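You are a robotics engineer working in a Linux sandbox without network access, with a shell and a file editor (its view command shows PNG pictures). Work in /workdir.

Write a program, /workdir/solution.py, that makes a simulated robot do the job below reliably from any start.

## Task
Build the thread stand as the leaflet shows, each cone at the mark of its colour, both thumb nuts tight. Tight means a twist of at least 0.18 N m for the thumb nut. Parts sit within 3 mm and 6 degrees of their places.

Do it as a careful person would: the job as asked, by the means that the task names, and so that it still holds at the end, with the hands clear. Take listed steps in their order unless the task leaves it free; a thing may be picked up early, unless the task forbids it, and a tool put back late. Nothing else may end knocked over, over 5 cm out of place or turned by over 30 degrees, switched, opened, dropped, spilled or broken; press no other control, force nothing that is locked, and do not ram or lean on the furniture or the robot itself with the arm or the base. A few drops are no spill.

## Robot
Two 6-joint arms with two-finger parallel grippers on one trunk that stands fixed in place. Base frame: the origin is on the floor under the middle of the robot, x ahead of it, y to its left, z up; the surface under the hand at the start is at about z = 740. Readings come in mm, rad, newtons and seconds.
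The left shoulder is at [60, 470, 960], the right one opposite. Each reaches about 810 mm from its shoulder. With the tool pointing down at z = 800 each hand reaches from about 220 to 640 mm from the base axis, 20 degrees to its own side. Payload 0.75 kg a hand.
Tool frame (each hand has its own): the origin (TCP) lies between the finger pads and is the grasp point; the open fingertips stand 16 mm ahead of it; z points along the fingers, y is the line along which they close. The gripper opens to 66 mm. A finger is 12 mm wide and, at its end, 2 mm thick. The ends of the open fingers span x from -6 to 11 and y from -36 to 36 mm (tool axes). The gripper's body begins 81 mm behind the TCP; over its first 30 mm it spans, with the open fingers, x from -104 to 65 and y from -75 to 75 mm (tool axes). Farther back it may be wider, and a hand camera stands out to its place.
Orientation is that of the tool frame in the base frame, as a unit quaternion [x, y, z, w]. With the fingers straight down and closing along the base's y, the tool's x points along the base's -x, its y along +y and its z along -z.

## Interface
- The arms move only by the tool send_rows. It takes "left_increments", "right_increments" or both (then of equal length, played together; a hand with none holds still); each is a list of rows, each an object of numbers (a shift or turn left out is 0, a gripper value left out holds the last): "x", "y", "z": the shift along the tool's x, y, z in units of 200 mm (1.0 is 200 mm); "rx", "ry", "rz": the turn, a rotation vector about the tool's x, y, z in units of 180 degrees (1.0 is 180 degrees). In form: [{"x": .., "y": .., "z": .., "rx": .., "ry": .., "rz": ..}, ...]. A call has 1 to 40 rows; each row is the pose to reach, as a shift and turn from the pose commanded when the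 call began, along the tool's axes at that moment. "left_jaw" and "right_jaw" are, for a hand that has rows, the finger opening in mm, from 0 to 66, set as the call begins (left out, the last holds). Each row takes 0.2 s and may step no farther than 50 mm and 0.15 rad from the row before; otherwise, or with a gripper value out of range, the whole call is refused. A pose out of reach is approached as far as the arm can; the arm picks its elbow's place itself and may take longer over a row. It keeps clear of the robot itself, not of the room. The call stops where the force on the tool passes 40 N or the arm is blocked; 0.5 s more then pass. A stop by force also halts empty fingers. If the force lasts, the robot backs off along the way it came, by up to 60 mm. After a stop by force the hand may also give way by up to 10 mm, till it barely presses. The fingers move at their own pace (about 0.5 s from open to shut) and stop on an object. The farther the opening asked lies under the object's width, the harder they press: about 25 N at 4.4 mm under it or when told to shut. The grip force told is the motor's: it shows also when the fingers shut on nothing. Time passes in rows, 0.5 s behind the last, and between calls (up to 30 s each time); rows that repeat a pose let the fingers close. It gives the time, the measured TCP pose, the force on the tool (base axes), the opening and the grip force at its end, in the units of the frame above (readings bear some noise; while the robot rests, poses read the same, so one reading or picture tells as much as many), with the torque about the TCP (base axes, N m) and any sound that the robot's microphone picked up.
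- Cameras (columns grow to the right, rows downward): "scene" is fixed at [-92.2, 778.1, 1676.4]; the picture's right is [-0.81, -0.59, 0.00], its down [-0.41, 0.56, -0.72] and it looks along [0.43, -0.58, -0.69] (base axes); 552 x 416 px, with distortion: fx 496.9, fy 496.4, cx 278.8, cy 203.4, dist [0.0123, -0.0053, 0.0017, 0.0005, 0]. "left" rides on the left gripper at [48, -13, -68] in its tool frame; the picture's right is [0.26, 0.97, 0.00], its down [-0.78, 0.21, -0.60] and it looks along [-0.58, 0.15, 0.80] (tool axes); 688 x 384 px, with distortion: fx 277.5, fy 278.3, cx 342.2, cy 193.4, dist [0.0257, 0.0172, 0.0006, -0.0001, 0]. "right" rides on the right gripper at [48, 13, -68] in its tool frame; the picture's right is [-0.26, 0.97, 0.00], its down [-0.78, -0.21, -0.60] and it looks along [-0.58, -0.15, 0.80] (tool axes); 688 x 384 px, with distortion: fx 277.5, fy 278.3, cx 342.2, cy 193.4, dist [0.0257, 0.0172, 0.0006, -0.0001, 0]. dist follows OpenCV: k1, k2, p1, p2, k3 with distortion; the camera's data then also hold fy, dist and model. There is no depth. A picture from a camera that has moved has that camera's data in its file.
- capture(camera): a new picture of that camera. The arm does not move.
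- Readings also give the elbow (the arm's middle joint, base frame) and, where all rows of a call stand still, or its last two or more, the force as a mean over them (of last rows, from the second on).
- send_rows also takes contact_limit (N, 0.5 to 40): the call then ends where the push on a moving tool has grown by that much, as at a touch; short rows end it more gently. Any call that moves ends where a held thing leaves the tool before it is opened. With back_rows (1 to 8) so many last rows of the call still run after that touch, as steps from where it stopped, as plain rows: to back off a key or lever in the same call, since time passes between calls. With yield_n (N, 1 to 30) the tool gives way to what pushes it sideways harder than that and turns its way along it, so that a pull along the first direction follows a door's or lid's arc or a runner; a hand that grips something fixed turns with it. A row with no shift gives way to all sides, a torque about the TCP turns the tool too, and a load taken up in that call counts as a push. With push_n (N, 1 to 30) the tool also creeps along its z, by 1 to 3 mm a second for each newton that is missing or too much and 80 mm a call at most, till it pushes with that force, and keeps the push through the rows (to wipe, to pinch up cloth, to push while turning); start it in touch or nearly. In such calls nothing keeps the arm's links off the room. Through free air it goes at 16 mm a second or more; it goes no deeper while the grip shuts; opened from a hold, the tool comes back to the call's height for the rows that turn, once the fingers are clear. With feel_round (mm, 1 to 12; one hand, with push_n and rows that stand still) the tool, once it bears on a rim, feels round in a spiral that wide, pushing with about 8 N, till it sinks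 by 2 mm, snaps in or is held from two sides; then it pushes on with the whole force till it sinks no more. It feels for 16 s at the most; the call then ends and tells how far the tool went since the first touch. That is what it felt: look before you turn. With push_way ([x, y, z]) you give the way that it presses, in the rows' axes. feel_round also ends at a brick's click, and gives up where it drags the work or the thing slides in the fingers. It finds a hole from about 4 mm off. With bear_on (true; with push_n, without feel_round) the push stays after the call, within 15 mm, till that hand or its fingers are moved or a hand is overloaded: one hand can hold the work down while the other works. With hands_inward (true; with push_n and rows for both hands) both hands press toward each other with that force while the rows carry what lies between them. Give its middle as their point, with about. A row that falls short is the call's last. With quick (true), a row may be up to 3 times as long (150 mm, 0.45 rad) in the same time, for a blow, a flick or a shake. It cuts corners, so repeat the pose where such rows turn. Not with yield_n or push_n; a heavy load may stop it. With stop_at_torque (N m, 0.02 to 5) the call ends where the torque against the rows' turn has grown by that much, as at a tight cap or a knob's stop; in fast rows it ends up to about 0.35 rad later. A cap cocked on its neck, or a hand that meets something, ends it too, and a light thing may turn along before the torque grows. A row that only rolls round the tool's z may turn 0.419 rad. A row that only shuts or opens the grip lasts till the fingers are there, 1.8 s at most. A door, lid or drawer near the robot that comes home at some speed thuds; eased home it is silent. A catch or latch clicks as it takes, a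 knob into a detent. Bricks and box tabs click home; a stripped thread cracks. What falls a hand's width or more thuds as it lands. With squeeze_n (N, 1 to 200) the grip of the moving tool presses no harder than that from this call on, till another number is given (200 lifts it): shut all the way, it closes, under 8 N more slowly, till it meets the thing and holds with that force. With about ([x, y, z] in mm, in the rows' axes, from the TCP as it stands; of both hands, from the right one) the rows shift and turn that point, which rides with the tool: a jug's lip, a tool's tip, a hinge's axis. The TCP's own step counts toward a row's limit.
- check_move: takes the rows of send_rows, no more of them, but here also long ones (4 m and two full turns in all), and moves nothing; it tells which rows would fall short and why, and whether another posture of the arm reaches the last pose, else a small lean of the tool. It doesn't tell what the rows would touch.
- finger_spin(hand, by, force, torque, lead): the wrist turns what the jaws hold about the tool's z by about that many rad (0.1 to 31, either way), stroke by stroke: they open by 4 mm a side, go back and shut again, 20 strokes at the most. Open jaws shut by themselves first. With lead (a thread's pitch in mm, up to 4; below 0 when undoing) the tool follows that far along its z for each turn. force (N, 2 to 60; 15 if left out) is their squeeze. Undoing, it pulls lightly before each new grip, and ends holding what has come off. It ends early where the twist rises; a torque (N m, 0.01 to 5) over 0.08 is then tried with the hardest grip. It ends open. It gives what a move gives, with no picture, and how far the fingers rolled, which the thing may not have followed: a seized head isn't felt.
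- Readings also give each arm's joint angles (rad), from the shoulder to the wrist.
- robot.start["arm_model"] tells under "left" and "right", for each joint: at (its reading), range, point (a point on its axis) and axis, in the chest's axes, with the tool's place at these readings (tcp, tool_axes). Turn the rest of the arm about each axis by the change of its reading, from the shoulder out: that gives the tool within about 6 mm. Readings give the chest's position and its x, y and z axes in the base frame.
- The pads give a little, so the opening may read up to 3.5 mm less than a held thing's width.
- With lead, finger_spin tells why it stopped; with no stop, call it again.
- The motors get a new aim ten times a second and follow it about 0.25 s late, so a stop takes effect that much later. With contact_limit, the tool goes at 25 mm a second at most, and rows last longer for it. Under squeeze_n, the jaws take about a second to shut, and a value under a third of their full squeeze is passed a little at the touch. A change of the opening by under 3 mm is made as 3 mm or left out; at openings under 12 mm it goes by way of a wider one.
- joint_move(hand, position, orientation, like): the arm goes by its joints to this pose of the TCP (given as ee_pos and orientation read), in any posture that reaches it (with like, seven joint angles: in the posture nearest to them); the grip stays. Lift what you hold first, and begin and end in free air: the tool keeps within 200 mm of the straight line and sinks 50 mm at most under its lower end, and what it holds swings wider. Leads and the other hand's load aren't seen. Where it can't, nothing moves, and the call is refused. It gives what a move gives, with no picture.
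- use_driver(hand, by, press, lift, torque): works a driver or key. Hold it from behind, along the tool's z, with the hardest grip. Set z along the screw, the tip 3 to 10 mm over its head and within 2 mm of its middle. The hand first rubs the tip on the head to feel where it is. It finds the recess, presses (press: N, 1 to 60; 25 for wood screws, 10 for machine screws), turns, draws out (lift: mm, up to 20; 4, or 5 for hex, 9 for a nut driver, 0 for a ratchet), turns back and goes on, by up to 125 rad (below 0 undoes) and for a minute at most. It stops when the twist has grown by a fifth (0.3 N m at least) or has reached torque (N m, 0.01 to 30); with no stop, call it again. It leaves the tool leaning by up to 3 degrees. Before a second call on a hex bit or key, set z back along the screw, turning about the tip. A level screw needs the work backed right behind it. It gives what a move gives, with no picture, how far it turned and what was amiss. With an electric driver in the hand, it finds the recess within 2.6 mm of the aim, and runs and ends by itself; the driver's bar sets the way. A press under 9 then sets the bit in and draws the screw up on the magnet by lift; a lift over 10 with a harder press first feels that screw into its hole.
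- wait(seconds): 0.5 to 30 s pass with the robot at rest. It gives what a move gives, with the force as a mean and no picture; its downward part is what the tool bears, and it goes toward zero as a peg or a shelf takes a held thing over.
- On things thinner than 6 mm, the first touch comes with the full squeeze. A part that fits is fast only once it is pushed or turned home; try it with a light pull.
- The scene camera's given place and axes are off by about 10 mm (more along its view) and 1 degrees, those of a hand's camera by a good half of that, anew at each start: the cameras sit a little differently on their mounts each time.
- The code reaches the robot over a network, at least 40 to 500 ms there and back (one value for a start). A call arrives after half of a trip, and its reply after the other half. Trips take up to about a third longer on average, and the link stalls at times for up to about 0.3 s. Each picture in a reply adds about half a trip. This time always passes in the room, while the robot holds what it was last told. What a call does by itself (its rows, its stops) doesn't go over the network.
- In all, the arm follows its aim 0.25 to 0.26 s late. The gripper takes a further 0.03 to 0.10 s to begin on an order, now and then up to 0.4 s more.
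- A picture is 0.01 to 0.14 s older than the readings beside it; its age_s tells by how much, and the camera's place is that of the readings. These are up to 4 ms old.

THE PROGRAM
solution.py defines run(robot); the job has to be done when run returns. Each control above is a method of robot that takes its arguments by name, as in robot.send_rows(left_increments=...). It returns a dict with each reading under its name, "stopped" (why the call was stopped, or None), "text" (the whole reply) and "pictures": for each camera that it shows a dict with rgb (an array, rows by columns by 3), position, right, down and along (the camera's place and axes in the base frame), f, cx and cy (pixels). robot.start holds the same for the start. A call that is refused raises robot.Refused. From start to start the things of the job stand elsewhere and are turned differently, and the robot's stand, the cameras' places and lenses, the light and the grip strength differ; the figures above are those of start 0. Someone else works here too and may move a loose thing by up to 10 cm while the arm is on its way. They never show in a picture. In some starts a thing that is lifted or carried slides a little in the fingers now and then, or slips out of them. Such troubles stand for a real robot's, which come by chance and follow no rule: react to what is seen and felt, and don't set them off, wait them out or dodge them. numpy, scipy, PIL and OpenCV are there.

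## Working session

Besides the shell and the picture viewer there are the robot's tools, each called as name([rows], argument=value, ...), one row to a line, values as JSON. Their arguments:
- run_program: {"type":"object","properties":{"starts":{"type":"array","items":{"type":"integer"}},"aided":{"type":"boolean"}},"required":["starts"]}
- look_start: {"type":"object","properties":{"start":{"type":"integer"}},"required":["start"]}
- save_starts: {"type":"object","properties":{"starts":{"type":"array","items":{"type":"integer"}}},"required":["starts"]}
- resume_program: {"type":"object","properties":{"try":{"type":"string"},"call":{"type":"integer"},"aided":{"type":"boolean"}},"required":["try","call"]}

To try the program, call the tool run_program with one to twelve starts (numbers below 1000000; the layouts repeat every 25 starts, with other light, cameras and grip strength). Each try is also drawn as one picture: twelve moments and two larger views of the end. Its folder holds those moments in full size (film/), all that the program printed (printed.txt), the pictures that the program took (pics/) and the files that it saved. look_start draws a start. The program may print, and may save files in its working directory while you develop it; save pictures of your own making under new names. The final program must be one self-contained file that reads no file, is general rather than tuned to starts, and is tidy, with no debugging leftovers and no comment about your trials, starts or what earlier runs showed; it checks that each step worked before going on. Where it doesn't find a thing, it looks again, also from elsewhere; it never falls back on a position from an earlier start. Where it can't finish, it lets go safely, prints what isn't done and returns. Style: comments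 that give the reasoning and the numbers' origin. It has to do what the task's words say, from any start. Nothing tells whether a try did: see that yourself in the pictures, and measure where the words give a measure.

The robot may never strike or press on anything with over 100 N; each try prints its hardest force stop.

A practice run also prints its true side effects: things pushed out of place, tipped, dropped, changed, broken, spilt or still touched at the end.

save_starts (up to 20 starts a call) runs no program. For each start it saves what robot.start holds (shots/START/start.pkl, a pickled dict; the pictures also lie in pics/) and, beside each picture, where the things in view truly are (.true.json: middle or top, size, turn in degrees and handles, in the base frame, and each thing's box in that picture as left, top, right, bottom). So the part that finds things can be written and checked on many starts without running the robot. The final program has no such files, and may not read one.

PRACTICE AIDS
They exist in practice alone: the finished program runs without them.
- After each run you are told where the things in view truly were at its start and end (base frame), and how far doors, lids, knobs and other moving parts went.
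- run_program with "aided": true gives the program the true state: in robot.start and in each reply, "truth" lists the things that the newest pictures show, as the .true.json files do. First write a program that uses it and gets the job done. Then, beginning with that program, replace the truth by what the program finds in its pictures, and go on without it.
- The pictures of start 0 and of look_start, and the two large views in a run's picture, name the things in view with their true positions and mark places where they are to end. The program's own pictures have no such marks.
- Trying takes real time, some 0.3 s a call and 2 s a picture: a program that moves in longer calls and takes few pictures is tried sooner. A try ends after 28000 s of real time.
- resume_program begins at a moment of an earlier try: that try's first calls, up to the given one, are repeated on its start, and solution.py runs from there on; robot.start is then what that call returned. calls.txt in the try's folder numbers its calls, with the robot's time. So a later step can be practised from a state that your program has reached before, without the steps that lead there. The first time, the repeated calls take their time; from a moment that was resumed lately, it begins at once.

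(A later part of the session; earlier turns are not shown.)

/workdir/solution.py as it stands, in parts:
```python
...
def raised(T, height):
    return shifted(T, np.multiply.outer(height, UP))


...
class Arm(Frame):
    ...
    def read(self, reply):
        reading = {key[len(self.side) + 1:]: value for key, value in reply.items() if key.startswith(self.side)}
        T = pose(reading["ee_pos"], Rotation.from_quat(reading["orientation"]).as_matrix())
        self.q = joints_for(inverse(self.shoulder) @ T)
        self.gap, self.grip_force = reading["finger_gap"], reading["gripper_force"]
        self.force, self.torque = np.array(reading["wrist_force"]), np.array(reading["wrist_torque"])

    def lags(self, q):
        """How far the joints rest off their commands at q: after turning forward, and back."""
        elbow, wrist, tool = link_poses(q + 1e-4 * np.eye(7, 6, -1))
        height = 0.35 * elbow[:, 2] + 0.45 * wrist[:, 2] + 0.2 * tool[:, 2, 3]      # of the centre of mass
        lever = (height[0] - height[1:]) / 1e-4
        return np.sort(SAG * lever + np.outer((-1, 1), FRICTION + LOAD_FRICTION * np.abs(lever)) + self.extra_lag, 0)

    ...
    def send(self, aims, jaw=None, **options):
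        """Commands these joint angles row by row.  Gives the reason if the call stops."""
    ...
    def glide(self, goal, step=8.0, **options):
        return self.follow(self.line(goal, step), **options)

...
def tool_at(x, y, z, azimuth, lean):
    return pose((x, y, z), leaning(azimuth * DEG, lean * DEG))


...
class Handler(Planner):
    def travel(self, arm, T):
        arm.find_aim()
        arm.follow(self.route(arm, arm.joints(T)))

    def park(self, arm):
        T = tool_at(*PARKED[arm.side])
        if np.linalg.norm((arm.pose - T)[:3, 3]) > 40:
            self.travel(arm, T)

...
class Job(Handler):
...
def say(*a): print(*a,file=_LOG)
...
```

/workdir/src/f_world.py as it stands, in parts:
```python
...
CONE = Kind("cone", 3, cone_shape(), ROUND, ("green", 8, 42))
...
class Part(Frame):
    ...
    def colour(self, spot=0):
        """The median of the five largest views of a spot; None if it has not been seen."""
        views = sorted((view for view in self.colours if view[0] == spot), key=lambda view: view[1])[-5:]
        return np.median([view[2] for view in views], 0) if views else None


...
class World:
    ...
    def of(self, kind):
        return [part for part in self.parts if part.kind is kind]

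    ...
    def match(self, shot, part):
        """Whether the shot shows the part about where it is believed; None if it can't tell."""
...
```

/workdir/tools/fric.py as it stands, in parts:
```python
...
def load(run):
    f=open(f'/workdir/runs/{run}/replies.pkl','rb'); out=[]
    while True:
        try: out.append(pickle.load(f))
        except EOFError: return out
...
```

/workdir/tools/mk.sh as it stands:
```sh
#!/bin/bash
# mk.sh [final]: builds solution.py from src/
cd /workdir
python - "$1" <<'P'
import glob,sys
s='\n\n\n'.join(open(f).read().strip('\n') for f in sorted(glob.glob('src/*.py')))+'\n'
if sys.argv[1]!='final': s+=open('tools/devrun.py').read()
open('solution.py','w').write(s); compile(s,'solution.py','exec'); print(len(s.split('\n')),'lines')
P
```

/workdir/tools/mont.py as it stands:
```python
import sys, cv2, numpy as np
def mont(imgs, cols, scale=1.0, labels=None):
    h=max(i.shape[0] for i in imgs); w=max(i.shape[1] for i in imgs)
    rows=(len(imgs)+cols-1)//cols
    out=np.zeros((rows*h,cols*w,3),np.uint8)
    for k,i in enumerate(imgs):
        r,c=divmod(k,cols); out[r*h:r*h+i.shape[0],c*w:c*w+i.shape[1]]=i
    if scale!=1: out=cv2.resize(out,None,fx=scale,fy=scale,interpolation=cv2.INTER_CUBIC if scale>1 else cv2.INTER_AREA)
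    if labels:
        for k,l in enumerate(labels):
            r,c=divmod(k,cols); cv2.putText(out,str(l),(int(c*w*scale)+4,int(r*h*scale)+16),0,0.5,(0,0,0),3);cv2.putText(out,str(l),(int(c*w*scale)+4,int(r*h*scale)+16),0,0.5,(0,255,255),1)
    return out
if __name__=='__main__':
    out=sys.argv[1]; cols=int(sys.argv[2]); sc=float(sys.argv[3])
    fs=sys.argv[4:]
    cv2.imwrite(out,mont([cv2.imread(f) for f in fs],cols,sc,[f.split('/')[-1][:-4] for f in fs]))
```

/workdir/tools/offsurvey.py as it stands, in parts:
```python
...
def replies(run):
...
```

```bash
cd /workdir && cat runs/015_start9/log.txt | sed 's/\[(\[429.0, 72.0, 797.0\], -88.0), //' | grep -v "look cpu" | awk '/stroke [0-5] /{print;next} /stroke [6-9]/{p=1} p' | cut -c1-230
```

```text
   stroke 0 q6 1.446 lag -0.011 Tz -0.03 T [-0.11 -0.29  0.03] F [ 2.  -1.2  0.3] gap 26.4 z 1008.3 None
   stroke 1 q6 1.444 lag -0.005 Tz -0.03 T [-0.09 -0.18  0.03] F [-2.2  1.9  0.6] gap 26.2 z 1004.6 None
   stroke 2 q6 1.442 lag -0.008 Tz -0.03 T [0.17 0.23 0.03] F [ 2.3 -2.4  3.6] gap 26.3 z 1005.1 None
   stroke 3 q6 1.453 lag -0.006 Tz -0.01 T [-0.02  0.2   0.01] F [ 0.1 -1.9  4.9] gap 26.0 z 1006.9 None
   stroke 4 q6 1.438 lag -0.010 Tz -0.03 T [-0.13  0.04  0.03] F [ 0.  -0.5  5.1] gap 26.0 z 1004.6 None
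   stroke 5 q6 1.441 lag -0.009 Tz -0.05 T [-0.03 -0.19  0.05] F [ 2.9 -1.6 -0.2] gap 26.2 z 1001.8 None
   stroke 6 q6 1.440 lag -0.007 Tz -0.07 T [0.02 0.28 0.07] F [ 2.8 -1.4  6.9] gap 26.0 z 1004.6 None
   nut [ -0.3  186.85 240.6 ] ([434.0, -115.0, 875.0], -178.0), ([424.0, 259.0, 874.0], -1.0), ([423.0, 259.0, 989.0], 133.0)]
   #674 t1053 l jaw (38,) -> 38.0 f0.1 F [ 1.8 -1.1  0.8]
   #676 t1062 l glide z263.7 miss [ 0.27  0.93 -0.3 ] rot [-0.03 -0.08 -0.33] F [-0.2  0.4  0.5] g38.0 lag [ 6  1  6  0 -4  6] 
   nut [ -0.3  186.82 240.23] ([434.0, -115.0, 874.0], -178.0), ([424.0, 259.0, 874.0], -1.0), ([424.0, 259.0, 989.0], 133.0)]
   #678 t1064 l jaw (0,) -> 26.4 f32.9 F [ 2.  -1.5  8.9]
   #679 send_rows: stopped in row 8 (left hand): the torque grew by the amount asked; the commanded pose is now the measured one ['stopped in row 8 (left hand): the torque grew by the amount asked; the commanded pose is now the me
   stroke 7 q6 -0.576 lag 0.003 Tz 0.11 T [-0.09 -0.02 -0.11] F [-0.6  2.1  1. ] gap 26.4 z 1002.9 stopped in row 8 (left hand): the torque grew by the amount asked; the commanded pose is now the measured one
   nut [ -0.29 186.86 240.19] ([438.0, -115.0, 875.0], -178.0), ([424.0, 259.0, 875.0], 0.0), ([423.0, 259.0, 988.0], 95.0)]
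   #681 t1068 l jaw (38,) -> 38.4 f0.1 F [ 0.   0.3 -0.3]
   #684 t1075 l glide z263.8 miss [ 1.02 -1.69  2.76] rot [ 0.49 -0.12 -0.02] F [ 1.9 -0.7  1.8] g38.4 lag [ 2 23 -4 -2  0 -6] 
   nut [ -0.31 186.83 240.12] ([434.0, -115.0, 874.0], -178.0), ([424.0, 259.0, 874.0], -1.0), ([424.0, 259.0, 988.0], 94.0)]
   #686 t1076 l jaw (0,) -> 26.2 f33.5 F [1.5 0.5 3.8]
   step 8.0 q6 -1.213 lag -0.014 Tz -0.20 T [0.07 0.09 0.2 ] F [ 2.2 -0.2  6.5] gap 26.2 z 1006.2 None
   step 8.1 q6 -1.177 lag -0.018 Tz -0.23 T [0.05 0.03 0.23] F [ 1.5 -1.4  6.3] gap 26.2 z 1006.2 None
   step 8.2 q6 -1.136 lag -0.017 Tz -0.25 T [0.05 0.07 0.25] F [ 2.5 -2.4  6.9] gap 26.2 z 1006.2 None
   step 8.3 q6 -1.098 lag -0.019 Tz -0.23 T [ 0.01 -0.01  0.23] F [ 1.  -0.4  4.6] gap 26.2 z 1006.1 None
   nut ([433.0, -115.0, 875.0], -179.0), ([425.0, 259.0, 875.0], -1.0), ([425.0, 259.0, 988.0], 88.0)]
   step 8.4 q6 -1.059 lag -0.020 Tz -0.28 T [0.05 0.01 0.28] F [ 0.7 -0.8  3.1] gap 26.2 z 1006.1 None
   step 8.5 q6 -1.023 lag -0.024 Tz -0.27 T [ 0.   -0.01  0.27] F [ 0.  -1.2  2.1] gap 26.0 z 1006.1 None
   step 8.6 q6 -0.982 lag -0.024 Tz -0.27 T [ 0.01 -0.03  0.27] F [ 1.1 -0.9  1.8] gap 26.0 z 1006.1 None
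   step 8.7 q6 -0.947 lag -0.028 Tz -0.30 T [-0.01 -0.03  0.3 ] F [ 0.9 -0.3  4.1] gap 26.0 z 1006.0 None
   nut ([433.0, -115.0, 875.0], -179.0), ([425.0, 259.0, 875.0], -2.0), ([425.0, 259.0, 988.0], 82.0)]
   step 8.8 q6 -0.910 lag -0.031 Tz -0.37 T [-0.04 -0.05  0.37] F [ 0.5 -0.5  2.1] gap 26.0 z 1006.0 None
   step 8.9 q6 -0.862 lag -0.023 Tz -0.39 T [-0.01 -0.04  0.39] F [0.6 0.3 2. ] gap 26.0 z 1006.1 None
   step 8.10 q6 -0.828 lag -0.029 Tz -0.37 T [-0.03 -0.06  0.37] F [ 0.  -0.1  2.8] gap 26.0 z 1006.0 None
   step 8.11 q6 -0.792 lag -0.033 Tz -0.38 T [-0.02 -0.05  0.38] F [ 2.3 -0.5  3.1] gap 26.0 z 1006.0 None
   nut ([432.0, -115.0, 875.0], -178.0), ([424.0, 259.0, 875.0], -2.0), ([425.0, 259.0, 988.0], 77.0)]
   step 8.12 q6 -0.752 lag -0.033 Tz -0.37 T [-0.05 -0.03  0.37] F [ 1.7 -1.2  4.2] gap 26.0 z 1005.9 None
   step 8.13 q6 -0.711 lag -0.032 Tz -0.46 T [-0.06 -0.05  0.46] F [ 1.6 -1.1  2.3] gap 26.0 z 1006.0 None
   step 8.14 q6 -0.672 lag -0.033 Tz -0.47 T [-0.04 -0.06  0.47] F [ 1.1 -0.5  1.9] gap 26.0 z 1006.0 None
   step 8.15 q6 -0.636 lag -0.038 Tz -0.44 T [-0.03 -0.05  0.44] F [1.1 0.7 1.7] gap 26.0 z 1005.9 None
   nut ([432.0, -115.0, 875.0], -178.0), ([424.0, 259.0, 875.0], -2.0), ([425.0, 259.0, 988.0], 71.0)]
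   nut [  0.43 186.77 240.65] ([432.0, -115.0, 875.0], -178.0), ([424.0, 259.0, 875.0], -2.0), ([425.0, 259.0, 988.0], 71.0)]
   #708 t1093 l jaw (38,) -> 38.0 f0.1 F [ 0.6 -0.6 -0.1]
   #709 t1095 l glide z321.0 miss [ 0.1  -0.23 -0.11] rot [-0.09 -0.24  0.25] F [-0.2  0.4 -1.8] g38.0 lag [  0  31  22   1 -12  -2] 
   nut [  0.21 186.73 240.38] ([434.0, -115.0, 874.0], -178.0), ([424.0, 259.0, 874.0], -1.0), ([424.0, 259.0, 988.0], 71.0)]
  #711 t1100 l travel [320. 248. 993.] miss [ 1.93 -1.23  1.97] cpu 0.1 dur 5.2
   #712 t1101 l jaw (66.0,) -> 66.0 f0.1 F [ 1.4 -2.8  0.5]
   nut [  0.45 186.87 239.39] ([434.0, -115.0, 874.0], -178.0), ([424.0, 259.0, 874.0], -1.0), ([424.0, 259.0, 988.0], 71.0)]
== checkpoint 713
  #714 t1106 l travel [ 250.  560. 1060.] miss [-1.46 -0.29  1.64] cpu 0.1 dur 5.2
  #715 t1111 r travel [ 430. -122. 1040.] miss [ 0.35  0.54 -1.75] cpu 0.1 dur 4.5
   #717 t1112 r jaw (38,) -> 38.2 f0.1 F [-3.7 -2.3 -1.3]
   #718 t1114 r glide z272.6 miss [ 0.64 -0.24 -1.75] rot [-0.05 -0.15 -0.36] F [0.4 0.7 2.5] g38.2 lag [ 2  4  7 -3 -4 -5] 
== checkpoint 718
   #719 t1115 r glide z268.6 miss [ 0.81 -0.2  -1.03] rot [ 0.08 -0.08 -0.08] F [2.7 0.1 2.5] g38.2 lag [-2  7  7  1 -5 -9] 
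   nut [   0.22 -187.18  245.75] ([434.0, -115.0, 874.0], -178.0), ([424.0, 259.0, 874.0], -1.0), ([424.0, 259.0, 988.0], 71.0), ([434.0, -115.0, 994.0], 147.0)]
   #721 t1116 r jaw (0,) -> 26.4 f32.6 F [0.2 0.1 4.3]
   lean 0 q [ 0.64  0.28  1.44  0.36  1.06 -0.8 ] lag [ -1.  44.   5.   6.   1. -13.] off [-0.11 -0.15 -1.16] Tz -0.04 T [0.07 0.14 0.11] F [3.2 2.9 0.7] gap 26.4 None
   lean 0 q [ 0.71  0.23  1.51  0.16  0.94 -0.27] lag [ -1.  45.   1.   6.   3. -10.] off [ 0.29 -0.01 -1.11] Tz 0.03 T [0.03 0.14 0.03] F [3.6 3.  0.9] gap 26.4 None
   lean 0 q [ 0.8   0.22  1.52 -0.1   0.94  0.32] lag [  2.  11.  28.   4. -12.  -1.] off [-1.92 -0.48 -0.82] Tz 0.05 T [0.11 0.04 0.  ] F [-1.7 -1.8 -5.4] gap 26.4 None
   lean 0 q [ 0.88  0.29  1.43 -0.29  1.08  0.84] lag [  2.   1.  20.   3. -11.   2.] off [-0.72  0.81 -1.38] Tz 0.05 T [0.18 0.16 0.04] F [-3.  -3.8  1.7] gap 26.4 None
   lean 0 q [ 0.92  0.39  1.27 -0.38  1.29  1.26] lag [  1.  -1.  24.   6. -17.  -1.] off [-0.89  1.   -1.28] Tz 0.04 T [ 0.21 -0.02  0.05] F [-3.2 -3.3 -1.1] gap 26.4 None
   nut [   0.17 -187.14  245.76] ([434.0, -115.0, 874.0], 179.0), ([424.0, 259.0, 874.0], -1.0), ([424.0, 259.0, 988.0], 71.0), ([434.0, -115.0, 994.0], 33.0)]
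   #728 t1125 r jaw (38,) -> 38.4 f0.1 F [-2.4 -3.7 -0.8]
   #730 t1131 r glide z268.6 miss [0.25 1.47 1.17] rot [-0.11  0.   -0.23] F [-4.4 -2.6 -2.3] g38.4 lag [ 1 16 15 -7 -6  3] 
   nut [   0.16 -187.14  245.75] ([434.0, -115.0, 874.0], 179.0), ([424.0, 259.0, 874.0], -1.0), ([424.0, 259.0, 988.0], 71.0), ([434.0, -115.0, 994.0], 33.0)]
   #732 t1132 r jaw (0,) -> 26.2 f33.2 F [-3.7 -2.9  0.1]
   lean 1 q [ 0.64  0.29  1.42  0.36  1.08 -0.79] lag [-2. 44.  4.  4.  1. -8.] off [0.9  1.85 1.74] Tz 0.08 T [-0.05  0.32  0.05] F [3.5 2.4 0.1] gap 26.2 None
   lean 1 q [ 0.71  0.23  1.49  0.16  0.95 -0.27] lag [ -3.  44.   5.   9.  -4. -10.] off [2.2  1.94 1.54] Tz 0.01 T [-0.11  0.22  0.05] F [3.4 2.  1.3] gap 26.2 None
   lean 1 q [ 0.8   0.23  1.5  -0.09  0.95  0.3 ] lag [  2.  14.  28.   3. -13.  -4.] off [0.27 1.01 1.94] Tz -0.00 T [ 0.18 -0.09  0.05] F [-2.3 -2.5 -2.5] gap 26.2 None
   lean 1 q [ 0.87  0.29  1.4  -0.28  1.09  0.83] lag [ 1.  6. 16.  4. -6.  1.] off [1.89 1.05 1.25] Tz 0.08 T [ 0.31 -0.01  0.05] F [-2.9 -3.4  0.3] gap 26.2 None
   lean 1 q [ 0.92  0.39  1.26 -0.38  1.29  1.24] lag [  2.   2.  24.   3. -16.   2.] off [1.21 0.55 1.18] Tz 0.06 T [ 0.3  -0.03  0.07] F [-3.4 -4.  -1.1] gap 26.2 None
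   nut [   0.15 -187.1   245.73] ([434.0, -115.0, 875.0], 179.0), ([424.0, 259.0, 874.0], -1.0), ([424.0, 259.0, 988.0], 71.0), ([434.0, -115.0, 994.0], -82.0)]
   #739 t1141 r jaw (38,) -> 38.2 f0.1 F [-2.9 -3.5 -1.6]
   #741 t1146 r glide z268.6 miss [-0.11  0.23 -3.81] rot [-0.31 -0.04 -0.19] F [0.8 1.3 2.1] g38.2 lag [ 3 13 10 -3 -5 -5] 
   nut [   0.17 -187.13  245.66] ([434.0, -115.0, 875.0], 179.0), ([424.0, 259.0, 874.0], -1.0), ([424.0, 259.0, 988.0], 71.0), ([434.0, -115.0, 994.0], -82.0)]
   #743 t1148 r jaw (0,) -> 26.4 f33.4 F [1.2 0.3 3.1]
   lean 2 q [ 0.92  0.39  1.28 -0.38  1.28  1.26] lag [  1.   0.  26.   3. -16.   5.] off [-0.46  0.6  -4.19] Tz 0.04 T [ 0.24 -0.01  0.07] F [-2.3 -4.1  0. ] gap 26.4 None
   nut [   0.14 -187.08  245.6 ] ([434.0, -115.0, 875.0], 179.0), ([424.0, 259.0, 874.0], -1.0), ([424.0, 259.0, 988.0], 71.0), ([433.0, -114.0, 993.0], 163.0)]
   #746 t1154 r jaw (38,) -> 38.4 f0.0 F [-3.1 -3.8 -1.6]
   #748 t1161 r glide z319.5 miss [-1.2  -1.73  0.08] rot [-0.04  0.32 -0.35] F [ 0.   0.4 -2.9] g38.4 lag [ 5 40 27 -6 -8 -8] 
   nut [   0.12 -187.08  245.62] ([434.0, -115.0, 875.0], 179.0), ([424.0, 259.0, 874.0], -1.0), ([424.0, 259.0, 988.0], 71.0), ([434.0, -115.0, 993.0], 163.0)]
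== checkpoint 749
```

```bash
cd /workdir && rm -f resume.json && cat > tools/exp2.py <<'E'
def _exp(robot):
    st=int(os.getcwd().split('start')[-1])
    job=Job(robot); job.park(job.right); arm=job.left
    T=tool_at(430,-117,955,-58,45) if st==9 else tool_at(430,70,880,-47,30)
    job.travel(arm,tool_at(330,100,1080,-40,20)); job.travel(arm,raised(T,60)); arm.glide(T)
    q0=arm.q.copy(); say('q',q0,'lags',arm.lags(q0)*1000)
    def rep(tag):
        say(tag,'dq',((arm.q-q0)*1000).round(1),'lag',((arm.q-arm.aim)*1000).round(1),'F',arm.force)
    def wait(s=1.):
        arm.read(robot.wait(seconds=s)); rep('      wait')
    for j in (1,2,4,0):
        step={1:.008,2:.005,4:.003,0:.002}[j]
        for way in (-1,1,-1,1):
            for k in range(11):
                arm.send([arm.aim+np.eye(6)[j]*step*way]); rep(f'j{j} {way}')
            wait()
    d=np.array([0,-1,2,0,-1,0.])
    for way in (1,-1,1,-1):
        for k,s in enumerate((.03,.015,.015,.008,.008,.008)):
            arm.send([arm.aim+d*s*way]); rep(f'bend {way}')
            if k%2==0: wait(.5)
_plain_run=_exp
E
tools/mk.sh && cat tools/exp2.py >> solution.py
```

```text
1877 lines
```

run_program(starts=[9,3], aided=true)

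```text
start 9: the program ran to its end; ended at 222 s after 234 calls; force stops 0; side effects: none; picture: runs/016_start9/film.png
truly, at the start (base frame, mm): thread stand foot middle [429.0, 72.0, 797.0], turned -88.0 degrees; square post middle [546.0, 217.0, 866.0], turned -55.0 degrees; square post middle [595.0, 252.0, 866.0], turned -55.0 degrees; cone dish middle [340.0, -226.0, 750.0], turned 95.0 degrees; cone holder middle [590.0, 91.0, 757.0], turned 167.0 degrees; binding thread cone middle [619.0, 352.0, 824.0], turned -169.0 degrees; cone dish middle [475.0, -224.0, 750.0], turned -90.0 degrees; cone holder middle [604.0, -42.0, 757.0], turned 108.0 degrees; binding thread cone middle [303.0, 452.0, 824.0], turned -178.0 degrees; cone dish middle [621.0, -259.0, 750.0], turned 31.0 degrees; cone holder middle [555.0, 23.0, 757.0], turned -144.0 degrees; binding thread cone middle [429.0, 358.0, 824.0], turned 14.0 degrees; thread guide bar middle [318.0, 137.0, 758.0], turned -90.0 degrees; thumb nut middle [537.0, -68.0, 749.0], turned 120.0 degrees; thumb nut middle [582.0, -137.0, 749.0], turned 122.0 degrees; bar rest middle [318.0, 137.0, 747.0], turned -90.0 degrees
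truly, at the end (base frame, mm): thread stand foot middle [429.0, 72.0, 797.0], turned -88.0 degrees; square post middle [546.0, 217.0, 866.0], turned -55.0 degrees; square post middle [595.0, 252.0, 866.0], turned -55.0 degrees; cone dish middle [340.0, -226.0, 750.0], turned 95.0 degrees; cone holder middle [590.0, 91.0, 757.0], turned 167.0 degrees; binding thread cone middle [619.0, 352.0, 824.0], turned -169.0 degrees; cone dish middle [475.0, -224.0, 750.0], turned -90.0 degrees; cone holder middle [604.0, -42.0, 757.0], turned 108.0 degrees; binding thread cone middle [303.0, 452.0, 824.0], turned -178.0 degrees; cone dish middle [621.0, -259.0, 750.0], turned 31.0 degrees; cone holder middle [555.0, 23.0, 757.0], turned -144.0 degrees; binding thread cone middle [429.0, 358.0, 824.0], turned 14.0 degrees; thread guide bar middle [318.0, 137.0, 758.0], turned -90.0 degrees; thumb nut middle [537.0, -68.0, 749.0], turned 120.0 degrees; thumb nut middle [582.0, -137.0, 749.0], turned 122.0 degrees; chain divider middle [370.0, -390.0, 755.0], turned -85.0 degrees
calls 234 sim 222 real 246 cpu 1

start 3: the program ran to its end; ended at 214 s after 234 calls; force stops 0; side effects: none; picture: runs/016_start3/film.png
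truly, at the start (base frame, mm): thread stand foot middle [426.0, 158.0, 797.0], turned -91.0 degrees; square post middle [549.0, 356.0, 866.0], turned -86.0 degrees; square post middle [609.0, 360.0, 866.0], turned -86.0 degrees; cone dish middle [319.0, -122.0, 750.0], turned -2.0 degrees; cone holder middle [555.0, 284.0, 757.0], turned -61.0 degrees; binding thread cone middle [616.0, 466.0, 824.0], turned -58.0 degrees; cone dish middle [485.0, -137.0, 750.0], turned -88.0 degrees; cone holder middle [562.0, 200.0, 757.0], turned -84.0 degrees; binding thread cone middle [290.0, 504.0, 824.0], turned 36.0 degrees; cone dish middle [647.0, -124.0, 750.0], turned -90.0 degrees; cone holder middle [571.0, 141.0, 757.0], turned 91.0 degrees; binding thread cone middle [477.0, 460.0, 824.0], turned -1.0 degrees; thread guide bar middle [302.0, 191.0, 758.0], turned -95.0 degrees; thumb nut middle [565.0, 48.0, 749.0], turned 66.0 degrees; thumb nut middle [560.0, -40.0, 749.0], turned 76.0 degrees; chain divider middle [370.0, -290.0, 755.0], turned -85.0 degrees
truly, at the end (base frame, mm): thread stand foot middle [426.0, 158.0, 797.0], turned -91.0 degrees; square post middle [549.0, 356.0, 866.0], turned -86.0 degrees; square post middle [609.0, 360.0, 866.0], turned -86.0 degrees; cone dish middle [319.0, -122.0, 750.0], turned -2.0 degrees; cone holder middle [555.0, 284.0, 757.0], turned -61.0 degrees; binding thread cone middle [616.0, 466.0, 824.0], turned -58.0 degrees; cone dish middle [485.0, -137.0, 750.0], turned -88.0 degrees; cone holder middle [562.0, 200.0, 757.0], turned -84.0 degrees; binding thread cone middle [290.0, 504.0, 824.0], turned 36.0 degrees; cone dish middle [647.0, -124.0, 750.0], turned -90.0 degrees; cone holder middle [571.0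, 141.0, 757.0], turned 91.0 degrees; binding thread cone middle [477.0, 460.0, 824.0], turned -1.0 degrees; thread guide bar middle [302.0, 191.0, 758.0], turned -95.0 degrees; thumb nut middle [565.0, 48.0, 749.0], turned 66.0 degrees; thumb nut middle [560.0, -40.0, 749.0], turned 76.0 degrees; bar rest middle [302.0, 191.0, 747.0], turned -95.0 degrees
calls 234 sim 214 real 235 cpu 1
```

```bash
cd /workdir && python - <<'E'
import re,numpy as np
for st in (9,3):
    L=open(f'runs/016_start{st}/log.txt').read().split('\n'); last=None; out=''
    for l in L:
        if l.startswith('q ') or l.startswith(' ['): print(l)
        m=re.match(r'(j(\d) (-?1)|      wait|bend (-?1)) dq \[(.*?)\] lag \[(.*?)\]',l)
        if not m: continue
        dq=np.array(m[5].split(),float); lag=np.array(m[6].split(),float)
        if m[2]: j=int(m[2]); tag=m[1]
        elif m[4]: j=None; tag=m[1]
        if tag!=last: out+='\n'+tag+': '; last=tag
        w='w' if 'wait' in m[1] else ''
        out+=(f'{w}{dq[j]:.0f}({lag[j]:.0f}) ' if j is not None else f'{w}{dq[[1,2,4]].round().astype(int)}({lag[[1,2,4]].round().astype(int)}) '.replace('  ',' '))
    print(out)
E
```

```text
q [-1.01  0.79  0.88  0.    0.68  0.  ] lags [[-3.    7.76 -1.9  -2.18  0.23 -3.01]
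 [ 2.83 54.64 16.16  3.13  8.37  4.  ]]

j1 -1: 1(19) 2(28) 2(36) 1(43) 1(52) -4(55) -13(53) -26(49) -27(55) -30(60) -39(59) w-40(58) 
j1 1: -40(50) -41(41) -40(34) -42(25) -42(16) -41(9) -39(3) -28(6) -19(7) -17(1) -4(6) w-4(6) 
j1 -1: -4(14) -3(23) -3(31) -1(41) -2(48) -3(55) -9(57) -17(57) -26(56) -29(61) -43(55) w-44(54) 
j1 1: -45(45) -44(38) -46(28) -46(21) -44(14) -34(16) -34(9) -22(12) -11(15) -7(11) -2(8) w-2(8) 
j2 -1: 6(3) 4(6) 0(7) -6(5) -14(2) -25(-4) -29(-3) -32(-1) -35(1) -36(5) -47(-0) w-44(3) 
j2 1: -47(-6) -45(-9) -42(-11) -38(-12) -31(-9) -24(-8) -18(-6) -0(6) -0(1) 1(-3) 2(-7) w3(-6) 
j2 -1: -0(-4) 1(3) -11(-4) -13(-2) -31(-14) -31(-10) -30(-4) -37(-6) -37(-1) -44(-3) -43(4) w-44(2) 
j2 1: -44(-3) -44(-8) -44(-12) -41(-14) -34(-12) -29(-13) -14(-3) -14(-7) -15(-14) -7(-10) -8(-16) w-6(-14) 
j4 -1: -4(12) -6(13) -6(16) -3(22) -18(10) -17(14) -23(11) -23(14) -23(17) -24(19) -23(23) w-30(16) 
j4 1: -32(11) -31(9) -26(11) -27(7) -28(3) -24(5) -22(3) -24(-2) -9(10) -8(8) -10(3) w-10(3) 
j4 -1: -11(5) -10(9) -11(11) -11(14) -22(6) -19(12) -19(15) -23(14) -32(8) -32(12) -30(16) w-28(18) 
j4 1: -33(10) -33(7) -31(6) -30(4) -29(2) -21(7) -20(5) -9(13) -9(10) -12(4) -10(4) w-10(3) 
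j0 -1: 2(2) 1(4) -2(3) -6(2) -8(1) -9(2) -11(2) -13(2) -14(3) -16(2) -20(1) w-20(1) 
j0 1: -20(-2) -20(-4) -17(-2) -15(-2) -13(-2) -10(-1) -9(-2) -9(-4) -6(-3) -4(-3) -1(-2) w-1(-2) 
j0 -1: -1(-0) -3(0) -6(-1) -6(0) -8(1) -9(2) -10(3) -12(3) -13(4) -16(3) -18(3) w-18(3) 
j0 1: -18(0) -19(-2) -18(-3) -16(-3) -16(-5) -11(-2) -8(-0) -7(-2) -7(-4) -4(-3) -2(-3) w-2(-3) 
bend 1: [ 18 56 -32]([ 59 -13 12]) w[ 17 62 -36]([57 -6 7]) [ 2 90 -50]([57 -8 8]) [-12 120 -63]([58 -8 10]) w[-13 122 -64]([57 -7 9]) [-19 134 -72]([ 59 -11  9]) [-28 151 -80]([ 58 -10  9]) w[-28 152 -80]([58 -9 9]) [-34 164 -87]([ 60 -13 10]) 
bend -1: [-34 128 -68]([30 11 -1]) w[-36 129 -70]([29 12 -3]) [-34 106 -56]([15 19 -4]) [-30 79 -43]([ 4 22 -6]) w[-29 76 -42]([ 5 20 -4]) [-20 59 -32]([ 6 18 -3]) [ -9 39 -24]([ 9 14 -2]) w[ -8 36 -22]([10 11 0]) [ -2 24 -16]([ 8 15 -3]) 
bend 1: [ -4 66 -37]([36 -3 6]) w[ -6 71 -40]([35 2 4]) [ -4 91 -49]([51 -7 9]) [-14 121 -64]([56 -7 9]) w[-15 122 -64]([55 -6 9]) [-20 137 -74]([58 -7 7]) [-28 152 -81]([59 -9 8]) w[-28 153 -81]([58 -8 8]) [-36 165 -86]([ 58 -11 11]) 
bend -1: [-35 123 -64]([29 7 3]) w[-37 124 -67]([28 8 0]) [-36 100 -55]([13 14 -3]) [-26 72 -39]([ 8 16 -2]) w[-25 69 -38]([ 9 13 -1]) [-19 59 -33]([ 7 18 -4]) [ -9 37 -22]([10 13 -1]) w[ -8 36 -21]([10 11 0]) [ -3 26 -17]([ 7 18 -4]) 
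q [-0.83  0.46  1.64  0.01  0.52 -0.01] lags [[-2.4   4.91 -1.59 -4.61 -0.98 -2.67]
 [ 3.59 46.01 12.62  3.1   6.26  4.  ]]

j1 -1: 1(16) 1(23) 0(30) 1(39) -3(43) -11(43) -21(41) -26(44) -35(43) -42(44) -48(46) w-49(45) 
j1 1: -49(37) -49(29) -49(21) -50(12) -49(5) -49(-2) -42(-4) -34(-4) -26(-4) -15(-1) -5(1) w-5(1) 
j1 -1: -5(10) -5(18) -5(25) -5(33) -5(41) -8(46) -20(42) -31(39) -41(37) -48(38) -55(39) w-56(38) 
j1 1: -58(29) -58(21) -58(12) -59(4) -58(-4) -50(-4) -43(-5) -37(-7) -30(-7) -20(-6) -10(-3) w-9(-3) 
j2 -1: 19(19) 17(22) 16(27) 4(19) 5(26) -2(24) -4(26) -13(22) -15(25) -21(24) -26(24) w-28(22) 
j2 1: -28(17) -25(16) -24(11) -21(10) -12(13) -8(12) -7(8) -5(5) 2(7) 6(6) 10(6) w11(6) 
j2 -1: 13(13) 10(15) 10(20) 0(15) -2(18) -5(20) -5(25) -5(30) -11(29) -16(29) -21(29) w-23(28) 
j2 1: -24(21) -24(16) -25(11) -20(11) -17(9) -8(12) -5(11) 4(14) 3(8) 16(16) 16(11) w17(12) 
j4 -1: -10(-2) -6(4) -6(7) -12(4) -12(7) -15(8) -15(10) -19(9) -18(13) -22(13) -36(2) w-37(0) 
j4 1: -38(-3) -38(-7) -30(-2) -33(-7) -30(-8) -28(-9) -16(1) -16(-3) -10(0) -10(-2) -9(-5) w-11(-6) 
j4 -1: -11(-3) -7(4) -9(4) -8(8) -20(-0) -20(3) -19(6) -18(10) -32(-0) -33(2) -32(6) w-31(6) 
j4 1: -33(1) -35(-4) -34(-6) -33(-7) -18(4) -24(-4) -24(-7) -20(-7) -19(-8) -11(-4) -12(-8) w-13(-9) 
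j0 -1: -4(-0) -6(0) -10(-2) -10(-0) -11(1) -14(-0) -15(1) -15(3) -19(1) -22(0) -24(0) w-23(1) 
j0 1: -23(-1) -23(-3) -23(-5) -21(-5) -17(-3) -15(-3) -13(-3) -9(-1) -7(-1) -5(-1) -4(-2) w-4(-2) 
j0 -1: -4(0) -4(2) -5(3) -7(3) -10(2) -12(2) -15(1) -18(-0) -19(1) -22(0) -24(-0) w-24(-0) 
j0 1: -24(-2) -24(-4) -22(-4) -19(-3) -17(-3) -13(-1) -11(-1) -7(1) -2(4) -2(2) -2(0) w-1(1) 
bend 1: [ 4 67 -30]([40 2 5]) w[ 2 71 -32]([38 6 3]) [-11 99 -47]([40 5 2]) [-24 127 -63]([42 2 1]) w[-26 131 -68]([40 6 -3]) [-35 143 -71]([39 2 2]) [-44 160 -78]([38 3 3]) w[-44 162 -79]([38 5 2]) [-53 179 -86]([37 6 2]) 
bend -1: [-54 143 -68]([ 6 30 -10]) w[-53 136 -65]([ 7 24 -6]) [-48 110 -51]([-3 28 -8]) [-33 78 -33]([-3 25 -5]) w[-32 76 -33]([-2 23 -4]) [-25 64 -28]([-2 28 -8]) [-18 47 -17]([-4 26 -5]) w[-17 45 -17]([-3 24 -4]) [-14 33 -8]([-8 28 -4]) 
bend 1: [-13 72 -32]([24 7 2]) w[-14 77 -36]([22 12 -2]) [-13 104 -51]([38 9 -1]) [-29 128 -59]([37 4 5]) w[-30 132 -64]([36 8 0]) [-35 142 -67]([39 2 5]) [-46 162 -79]([36 6 2]) w[-47 164 -80]([36 7 1]) [-52 175 -83]([39 2 5]) 
bend -1: [-52 137 -64]([ 8 24 -5]) w[-51 133 -62]([ 9 20 -3]) [-49 106 -46]([-4 23 -3]) [-35 77 -31]([-5 24 -3]) w[-34 74 -30]([-4 21 -1]) [-29 62 -23]([-7 25 -2]) [-16 44 -18]([-2 23 -6]) w[-15 42 -18]([-1 22 -5]) [-10 30 -11]([-4 26 -7]) 
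```

```bash
cd /workdir && sed -n 12,40p runs/012_start3/log.txt | cut -c1-200; grep -n "PICK\|PUT" runs/008_start3/log.txt | head -5; python - <<'E'
import pickle
f=open('/workdir/runs/012_start3/replies.pkl','rb')
while True:
    try: n,name,kw,o=pickle.load(f)
    except EOFError: break
    if o.get('truth') and name=='capture': print(n,o.get('time_s'),[t['centre'] for t in o['truth'] if t['name']=='cone dish'])
    elif name=='send_rows' and n>19: print('   ',n,o['time_s'],o['right_ee_pos'])
E
```

```text
leaflet [649.98 151.92 740.  ] zeros [array([ -7.,   5.,   5.,   7., -13., -42.]), array([  4.,  -3.,  -4., -27.,  -9., -17.])]
 foot:2.4,-3.3 cone:3.3,-4.2 cone:3.0,-4.3 cone:2.4,-3.2 post:3.5,-4.6 post:2.4,-4.8 bar:2.2,-3.4 dish:0.8,-4.2 dish:2.2,-3.1 dish:2.0,-4.1 hold:2.0,-4.2 hold:2.4,-4.0 hold:2.7,-3.8 thum:2.0,-3.7 thum
== checkpoint 21
#21 t36 PICK dish at [ 648. -128.  740.] by right lean 30 score 13.7
   #22 t44 r jaw (44,) -> 43.9 f0.0 F [0.5 0.2 0.8]
  #23 t48 r travel [ 583. -166.  889.] miss [-2.24  2.46  0.26] cpu 0.1 dur 4.5
  #24 t48 r look cpu 0.1:
  #25 t51 r travel [ 622. -143.  811.] miss [ 1.62 -0.21  2.96] cpu 0.0 dur 2.3
  #26 t51 r look cpu 0.0:
   #27 t52 r glide z39.1 miss [0.43 0.09 0.32] rot [ 0.06  0.   -0.05] F [-4.9 -3.   0.6] g43.9 lag [-3 10  7  4  3 -3] 
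  #28 t52 r look cpu 0.2: dish[99/14]MISS[ 83.4 -25.9  -0. ][0. 0. 0.]
Traceback (most recent call last):
  File "solution.py", line 1873, in run
    else: _plain_run(_R)
          ~~~~~~~~~~^^^^
  File "solution.py", line 1779, in run
    Job(robot).build()
    ~~~~~~~~~~~~~~~~^^
  File "solution.py", line 1774, in build
    while self.advance():
          ~~~~~~~~~~~~^^
  File "solution.py", line 1807, in g
    r=f(self,*a,**k)
  File "solution.py", line 1767, in advance
    self.pick(move)
    ~~~~~~~~~^^^^^^
  File "solution.py", line 1807, in g
    r=f(self,*a,**k)
  File "solution.py", line 1567, in pick
15:#21 t38 PICK dish at [ 646. -126.  740.] by right lean 30 score 13.8
5 None [[319.0, -122.0, 750.0], [485.0, -137.0, 750.0], [647.0, -124.0, 750.0]]
7 None [[319.0, -122.0, 750.0], [485.0, -137.0, 750.0], [647.0, -124.0, 750.0]]
9 None [[319.0, -122.0, 750.0], [485.0, -137.0, 750.0], [647.0, -124.0, 750.0]]
11 None [[319.0, -122.0, 750.0], [485.0, -137.0, 750.0], [647.0, -124.0, 750.0]]
14 None [[319.0, -122.0, 750.0], [485.0, -137.0, 750.0], [647.0, -124.0, 750.0]]
16 None [[319.0, -122.0, 750.0], [485.0, -137.0, 750.0], [647.0, -124.0, 750.0]]
18 None [[319.0, -122.0, 750.0], [485.0, -137.0, 750.0], [647.0, -124.0, 750.0]]
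20 None [[319.0, -122.0, 750.0], [485.0, -137.0, 750.0], [647.0, -124.0, 750.0]]
    21 35.8 [249.8, -399.5, 1040.1]
    22 43.8 [249.7, -400.5, 1039.7]
    23 48.3 [579.4, -163.4, 888.1]
24 None [[319.0, -122.0, 750.0], [485.0, -137.0, 750.0], [647.0, -124.0, 750.0]]
    25 50.6 [623.1, -143.7, 812.9]
26 None [[319.0, -122.0, 750.0], [485.0, -137.0, 750.0], [647.0, -124.0, 750.0]]
    27 52.4 [638.3, -133.9, 778.8]
28 None [[319.0, -122.0, 750.0], [485.0, -137.0, 750.0], [729.0, -150.0, 750.0]]
```

```bash
cd /workdir && cat > tools/ckload.py <<'E'
import glob,pickle,sys,time,json,os
for f in sorted(glob.glob('/workdir/src/[a-z]_*.py')): exec(open(f).read())
exec(open('/workdir/tools/devlib.py').read())
def restore(path,robot=None):
    kinds={k.name:k for k in globals().values() if isinstance(k,Kind)}
    class U(pickle.Unpickler):
        def persistent_load(_,i): return kinds[i[1]] if i[0]=='kind' else robot if i[0]=='robot' else globals()[i[1]]
    return U(open(path,'rb')).load()
E
python - <<'E'
exec(open('/workdir/tools/ckload.py').read())
for p in ['012_start9/ck/0021','012_start9/ck/0349','012_start9/ck/0460']+sorted(x[14:-4] for x in glob.glob('/workdir/runs/012_start0/ck/*'))[-1:]:
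    j=restore(f'/workdir/runs/{p}.pkl'); print(p)
    for s in range(3):
        v=sorted([c for c in j.foot.colours if c[0]==s],key=lambda c:-c[1]); print(' mark',s,len(v),[(round(c[1],2),c[2].round().astype(int).tolist()) for c in v[:5]])
    for c in j.of(CONE): print(' cone',len(c.colours),c.colour(),max(x[1] for x in c.colours))
E
```

```text
012_start9/ck/0021
 mark 0 6 [(np.float64(0.55), [133, 106, 87]), (np.float64(0.55), [129, 102, 83]), (np.float64(0.44), [96, 58, 44]), (np.float64(0.44), [90, 51, 38]), (np.float64(0.24), [99, 64, 51])]
 mark 1 6 [(np.float64(0.47), [125, 106, 72]), (np.float64(0.47), [129, 109, 76]), (np.float64(0.31), [114, 91, 50]), (np.float64(0.31), [117, 94, 54]), (np.float64(0.3), [107, 85, 43])]
 mark 2 3 [(np.float64(0.49), [64, 55, 42]), (np.float64(0.26), [55, 45, 34]), (np.float64(0.26), [55, 45, 33])]
 cone 5 [40.82 39.78 39.95] 0.5789084897466722
 cone 8 [112.51  34.56  31.43] 0.5114575555399593
 cone 3 [155.6 124.5  41.2] 0.6030241991244112
012_start9/ck/0349
 mark 0 7 [(np.float64(1.34), [133, 99, 80]), (np.float64(0.55), [133, 106, 87]), (np.float64(0.55), [129, 102, 83]), (np.float64(0.44), [96, 58, 44]), (np.float64(0.44), [90, 51, 38])]
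 mark 1 7 [(np.float64(1.03), [146, 106, 23]), (np.float64(0.47), [125, 106, 72]), (np.float64(0.47), [129, 109, 76]), (np.float64(0.31), [114, 91, 50]), (np.float64(0.31), [117, 94, 54])]
 mark 2 9 [(np.float64(2.27), [95, 81, 64]), (np.float64(1.71), [28, 22, 17]), (np.float64(1.43), [27, 21, 16]), (np.float64(1.39), [79, 64, 47]), (np.float64(1.23), [22, 18, 13])]
 cone 5 [40.82 39.78 39.95] 0.5789084897466722
 cone 19 [110.16  29.28  25.63] 1.1575762155940332
 cone 4 [149.95 117.81  33.35] 0.8665008316521358
012_start9/ck/0460
 mark 0 12 [(np.float64(2.01), [97, 24, 16]), (np.float64(1.95), [85, 21, 14]), (np.float64(1.34), [133, 99, 80]), (np.float64(1.15), [102, 27, 19]), (np.float64(1.01), [118, 84, 68])]
 mark 1 13 [(np.float64(1.11), [160, 117, 30]), (np.float64(1.07), [185, 171, 141]), (np.float64(1.07), [165, 154, 129]), (np.float64(1.03), [146, 106, 23]), (np.float64(0.9), [134, 114, 78])]
 mark 2 17 [(np.float64(2.27), [95, 81, 64]), (np.float64(1.71), [28, 22, 17]), (np.float64(1.43), [27, 21, 16]), (np.float64(1.39), [79, 64, 47]), (np.float64(1.23), [22, 18, 13])]
 cone 10 [29.63 27.71 26.99] 1.5607405571114008
 cone 24 [110.16  29.28  25.63] 1.538966753283078
 cone 11 [157.79 124.98  35.96] 1.743356715943504
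012_start0/ck/0186
 mark 0 13 [(np.float64(1.31), [121, 95, 85]), (np.float64(1.3), [114, 71, 57]), (np.float64(1.21), [136, 110, 101]), (np.float64(1.12), [108, 82, 71]), (np.float64(1.07), [141, 123, 116])]
 mark 1 10 [(np.float64(2.43), [168, 152, 102]), (np.float64(1.51), [124, 101, 38]), (np.float64(0.57), [115, 96, 47]), (np.float64(0.57), [115, 97, 49]), (np.float64(0.47), [126, 114, 83])]
 mark 2 6 [(np.float64(2.22), [86, 75, 63]), (np.float64(1.47), [67, 55, 44]), (np.float64(0.43), [43, 38, 32]), (np.float64(0.43), [43, 39, 33]), (np.float64(0.27), [40, 34, 29])]
 cone 6 [38.35 39.22 43.83] 1.1870598087354465
 cone 3 [148.44 119.75  42.24] 0.6257050524285028
 cone 9 [112.63  34.82  35.92] 0.7871875481979091
```

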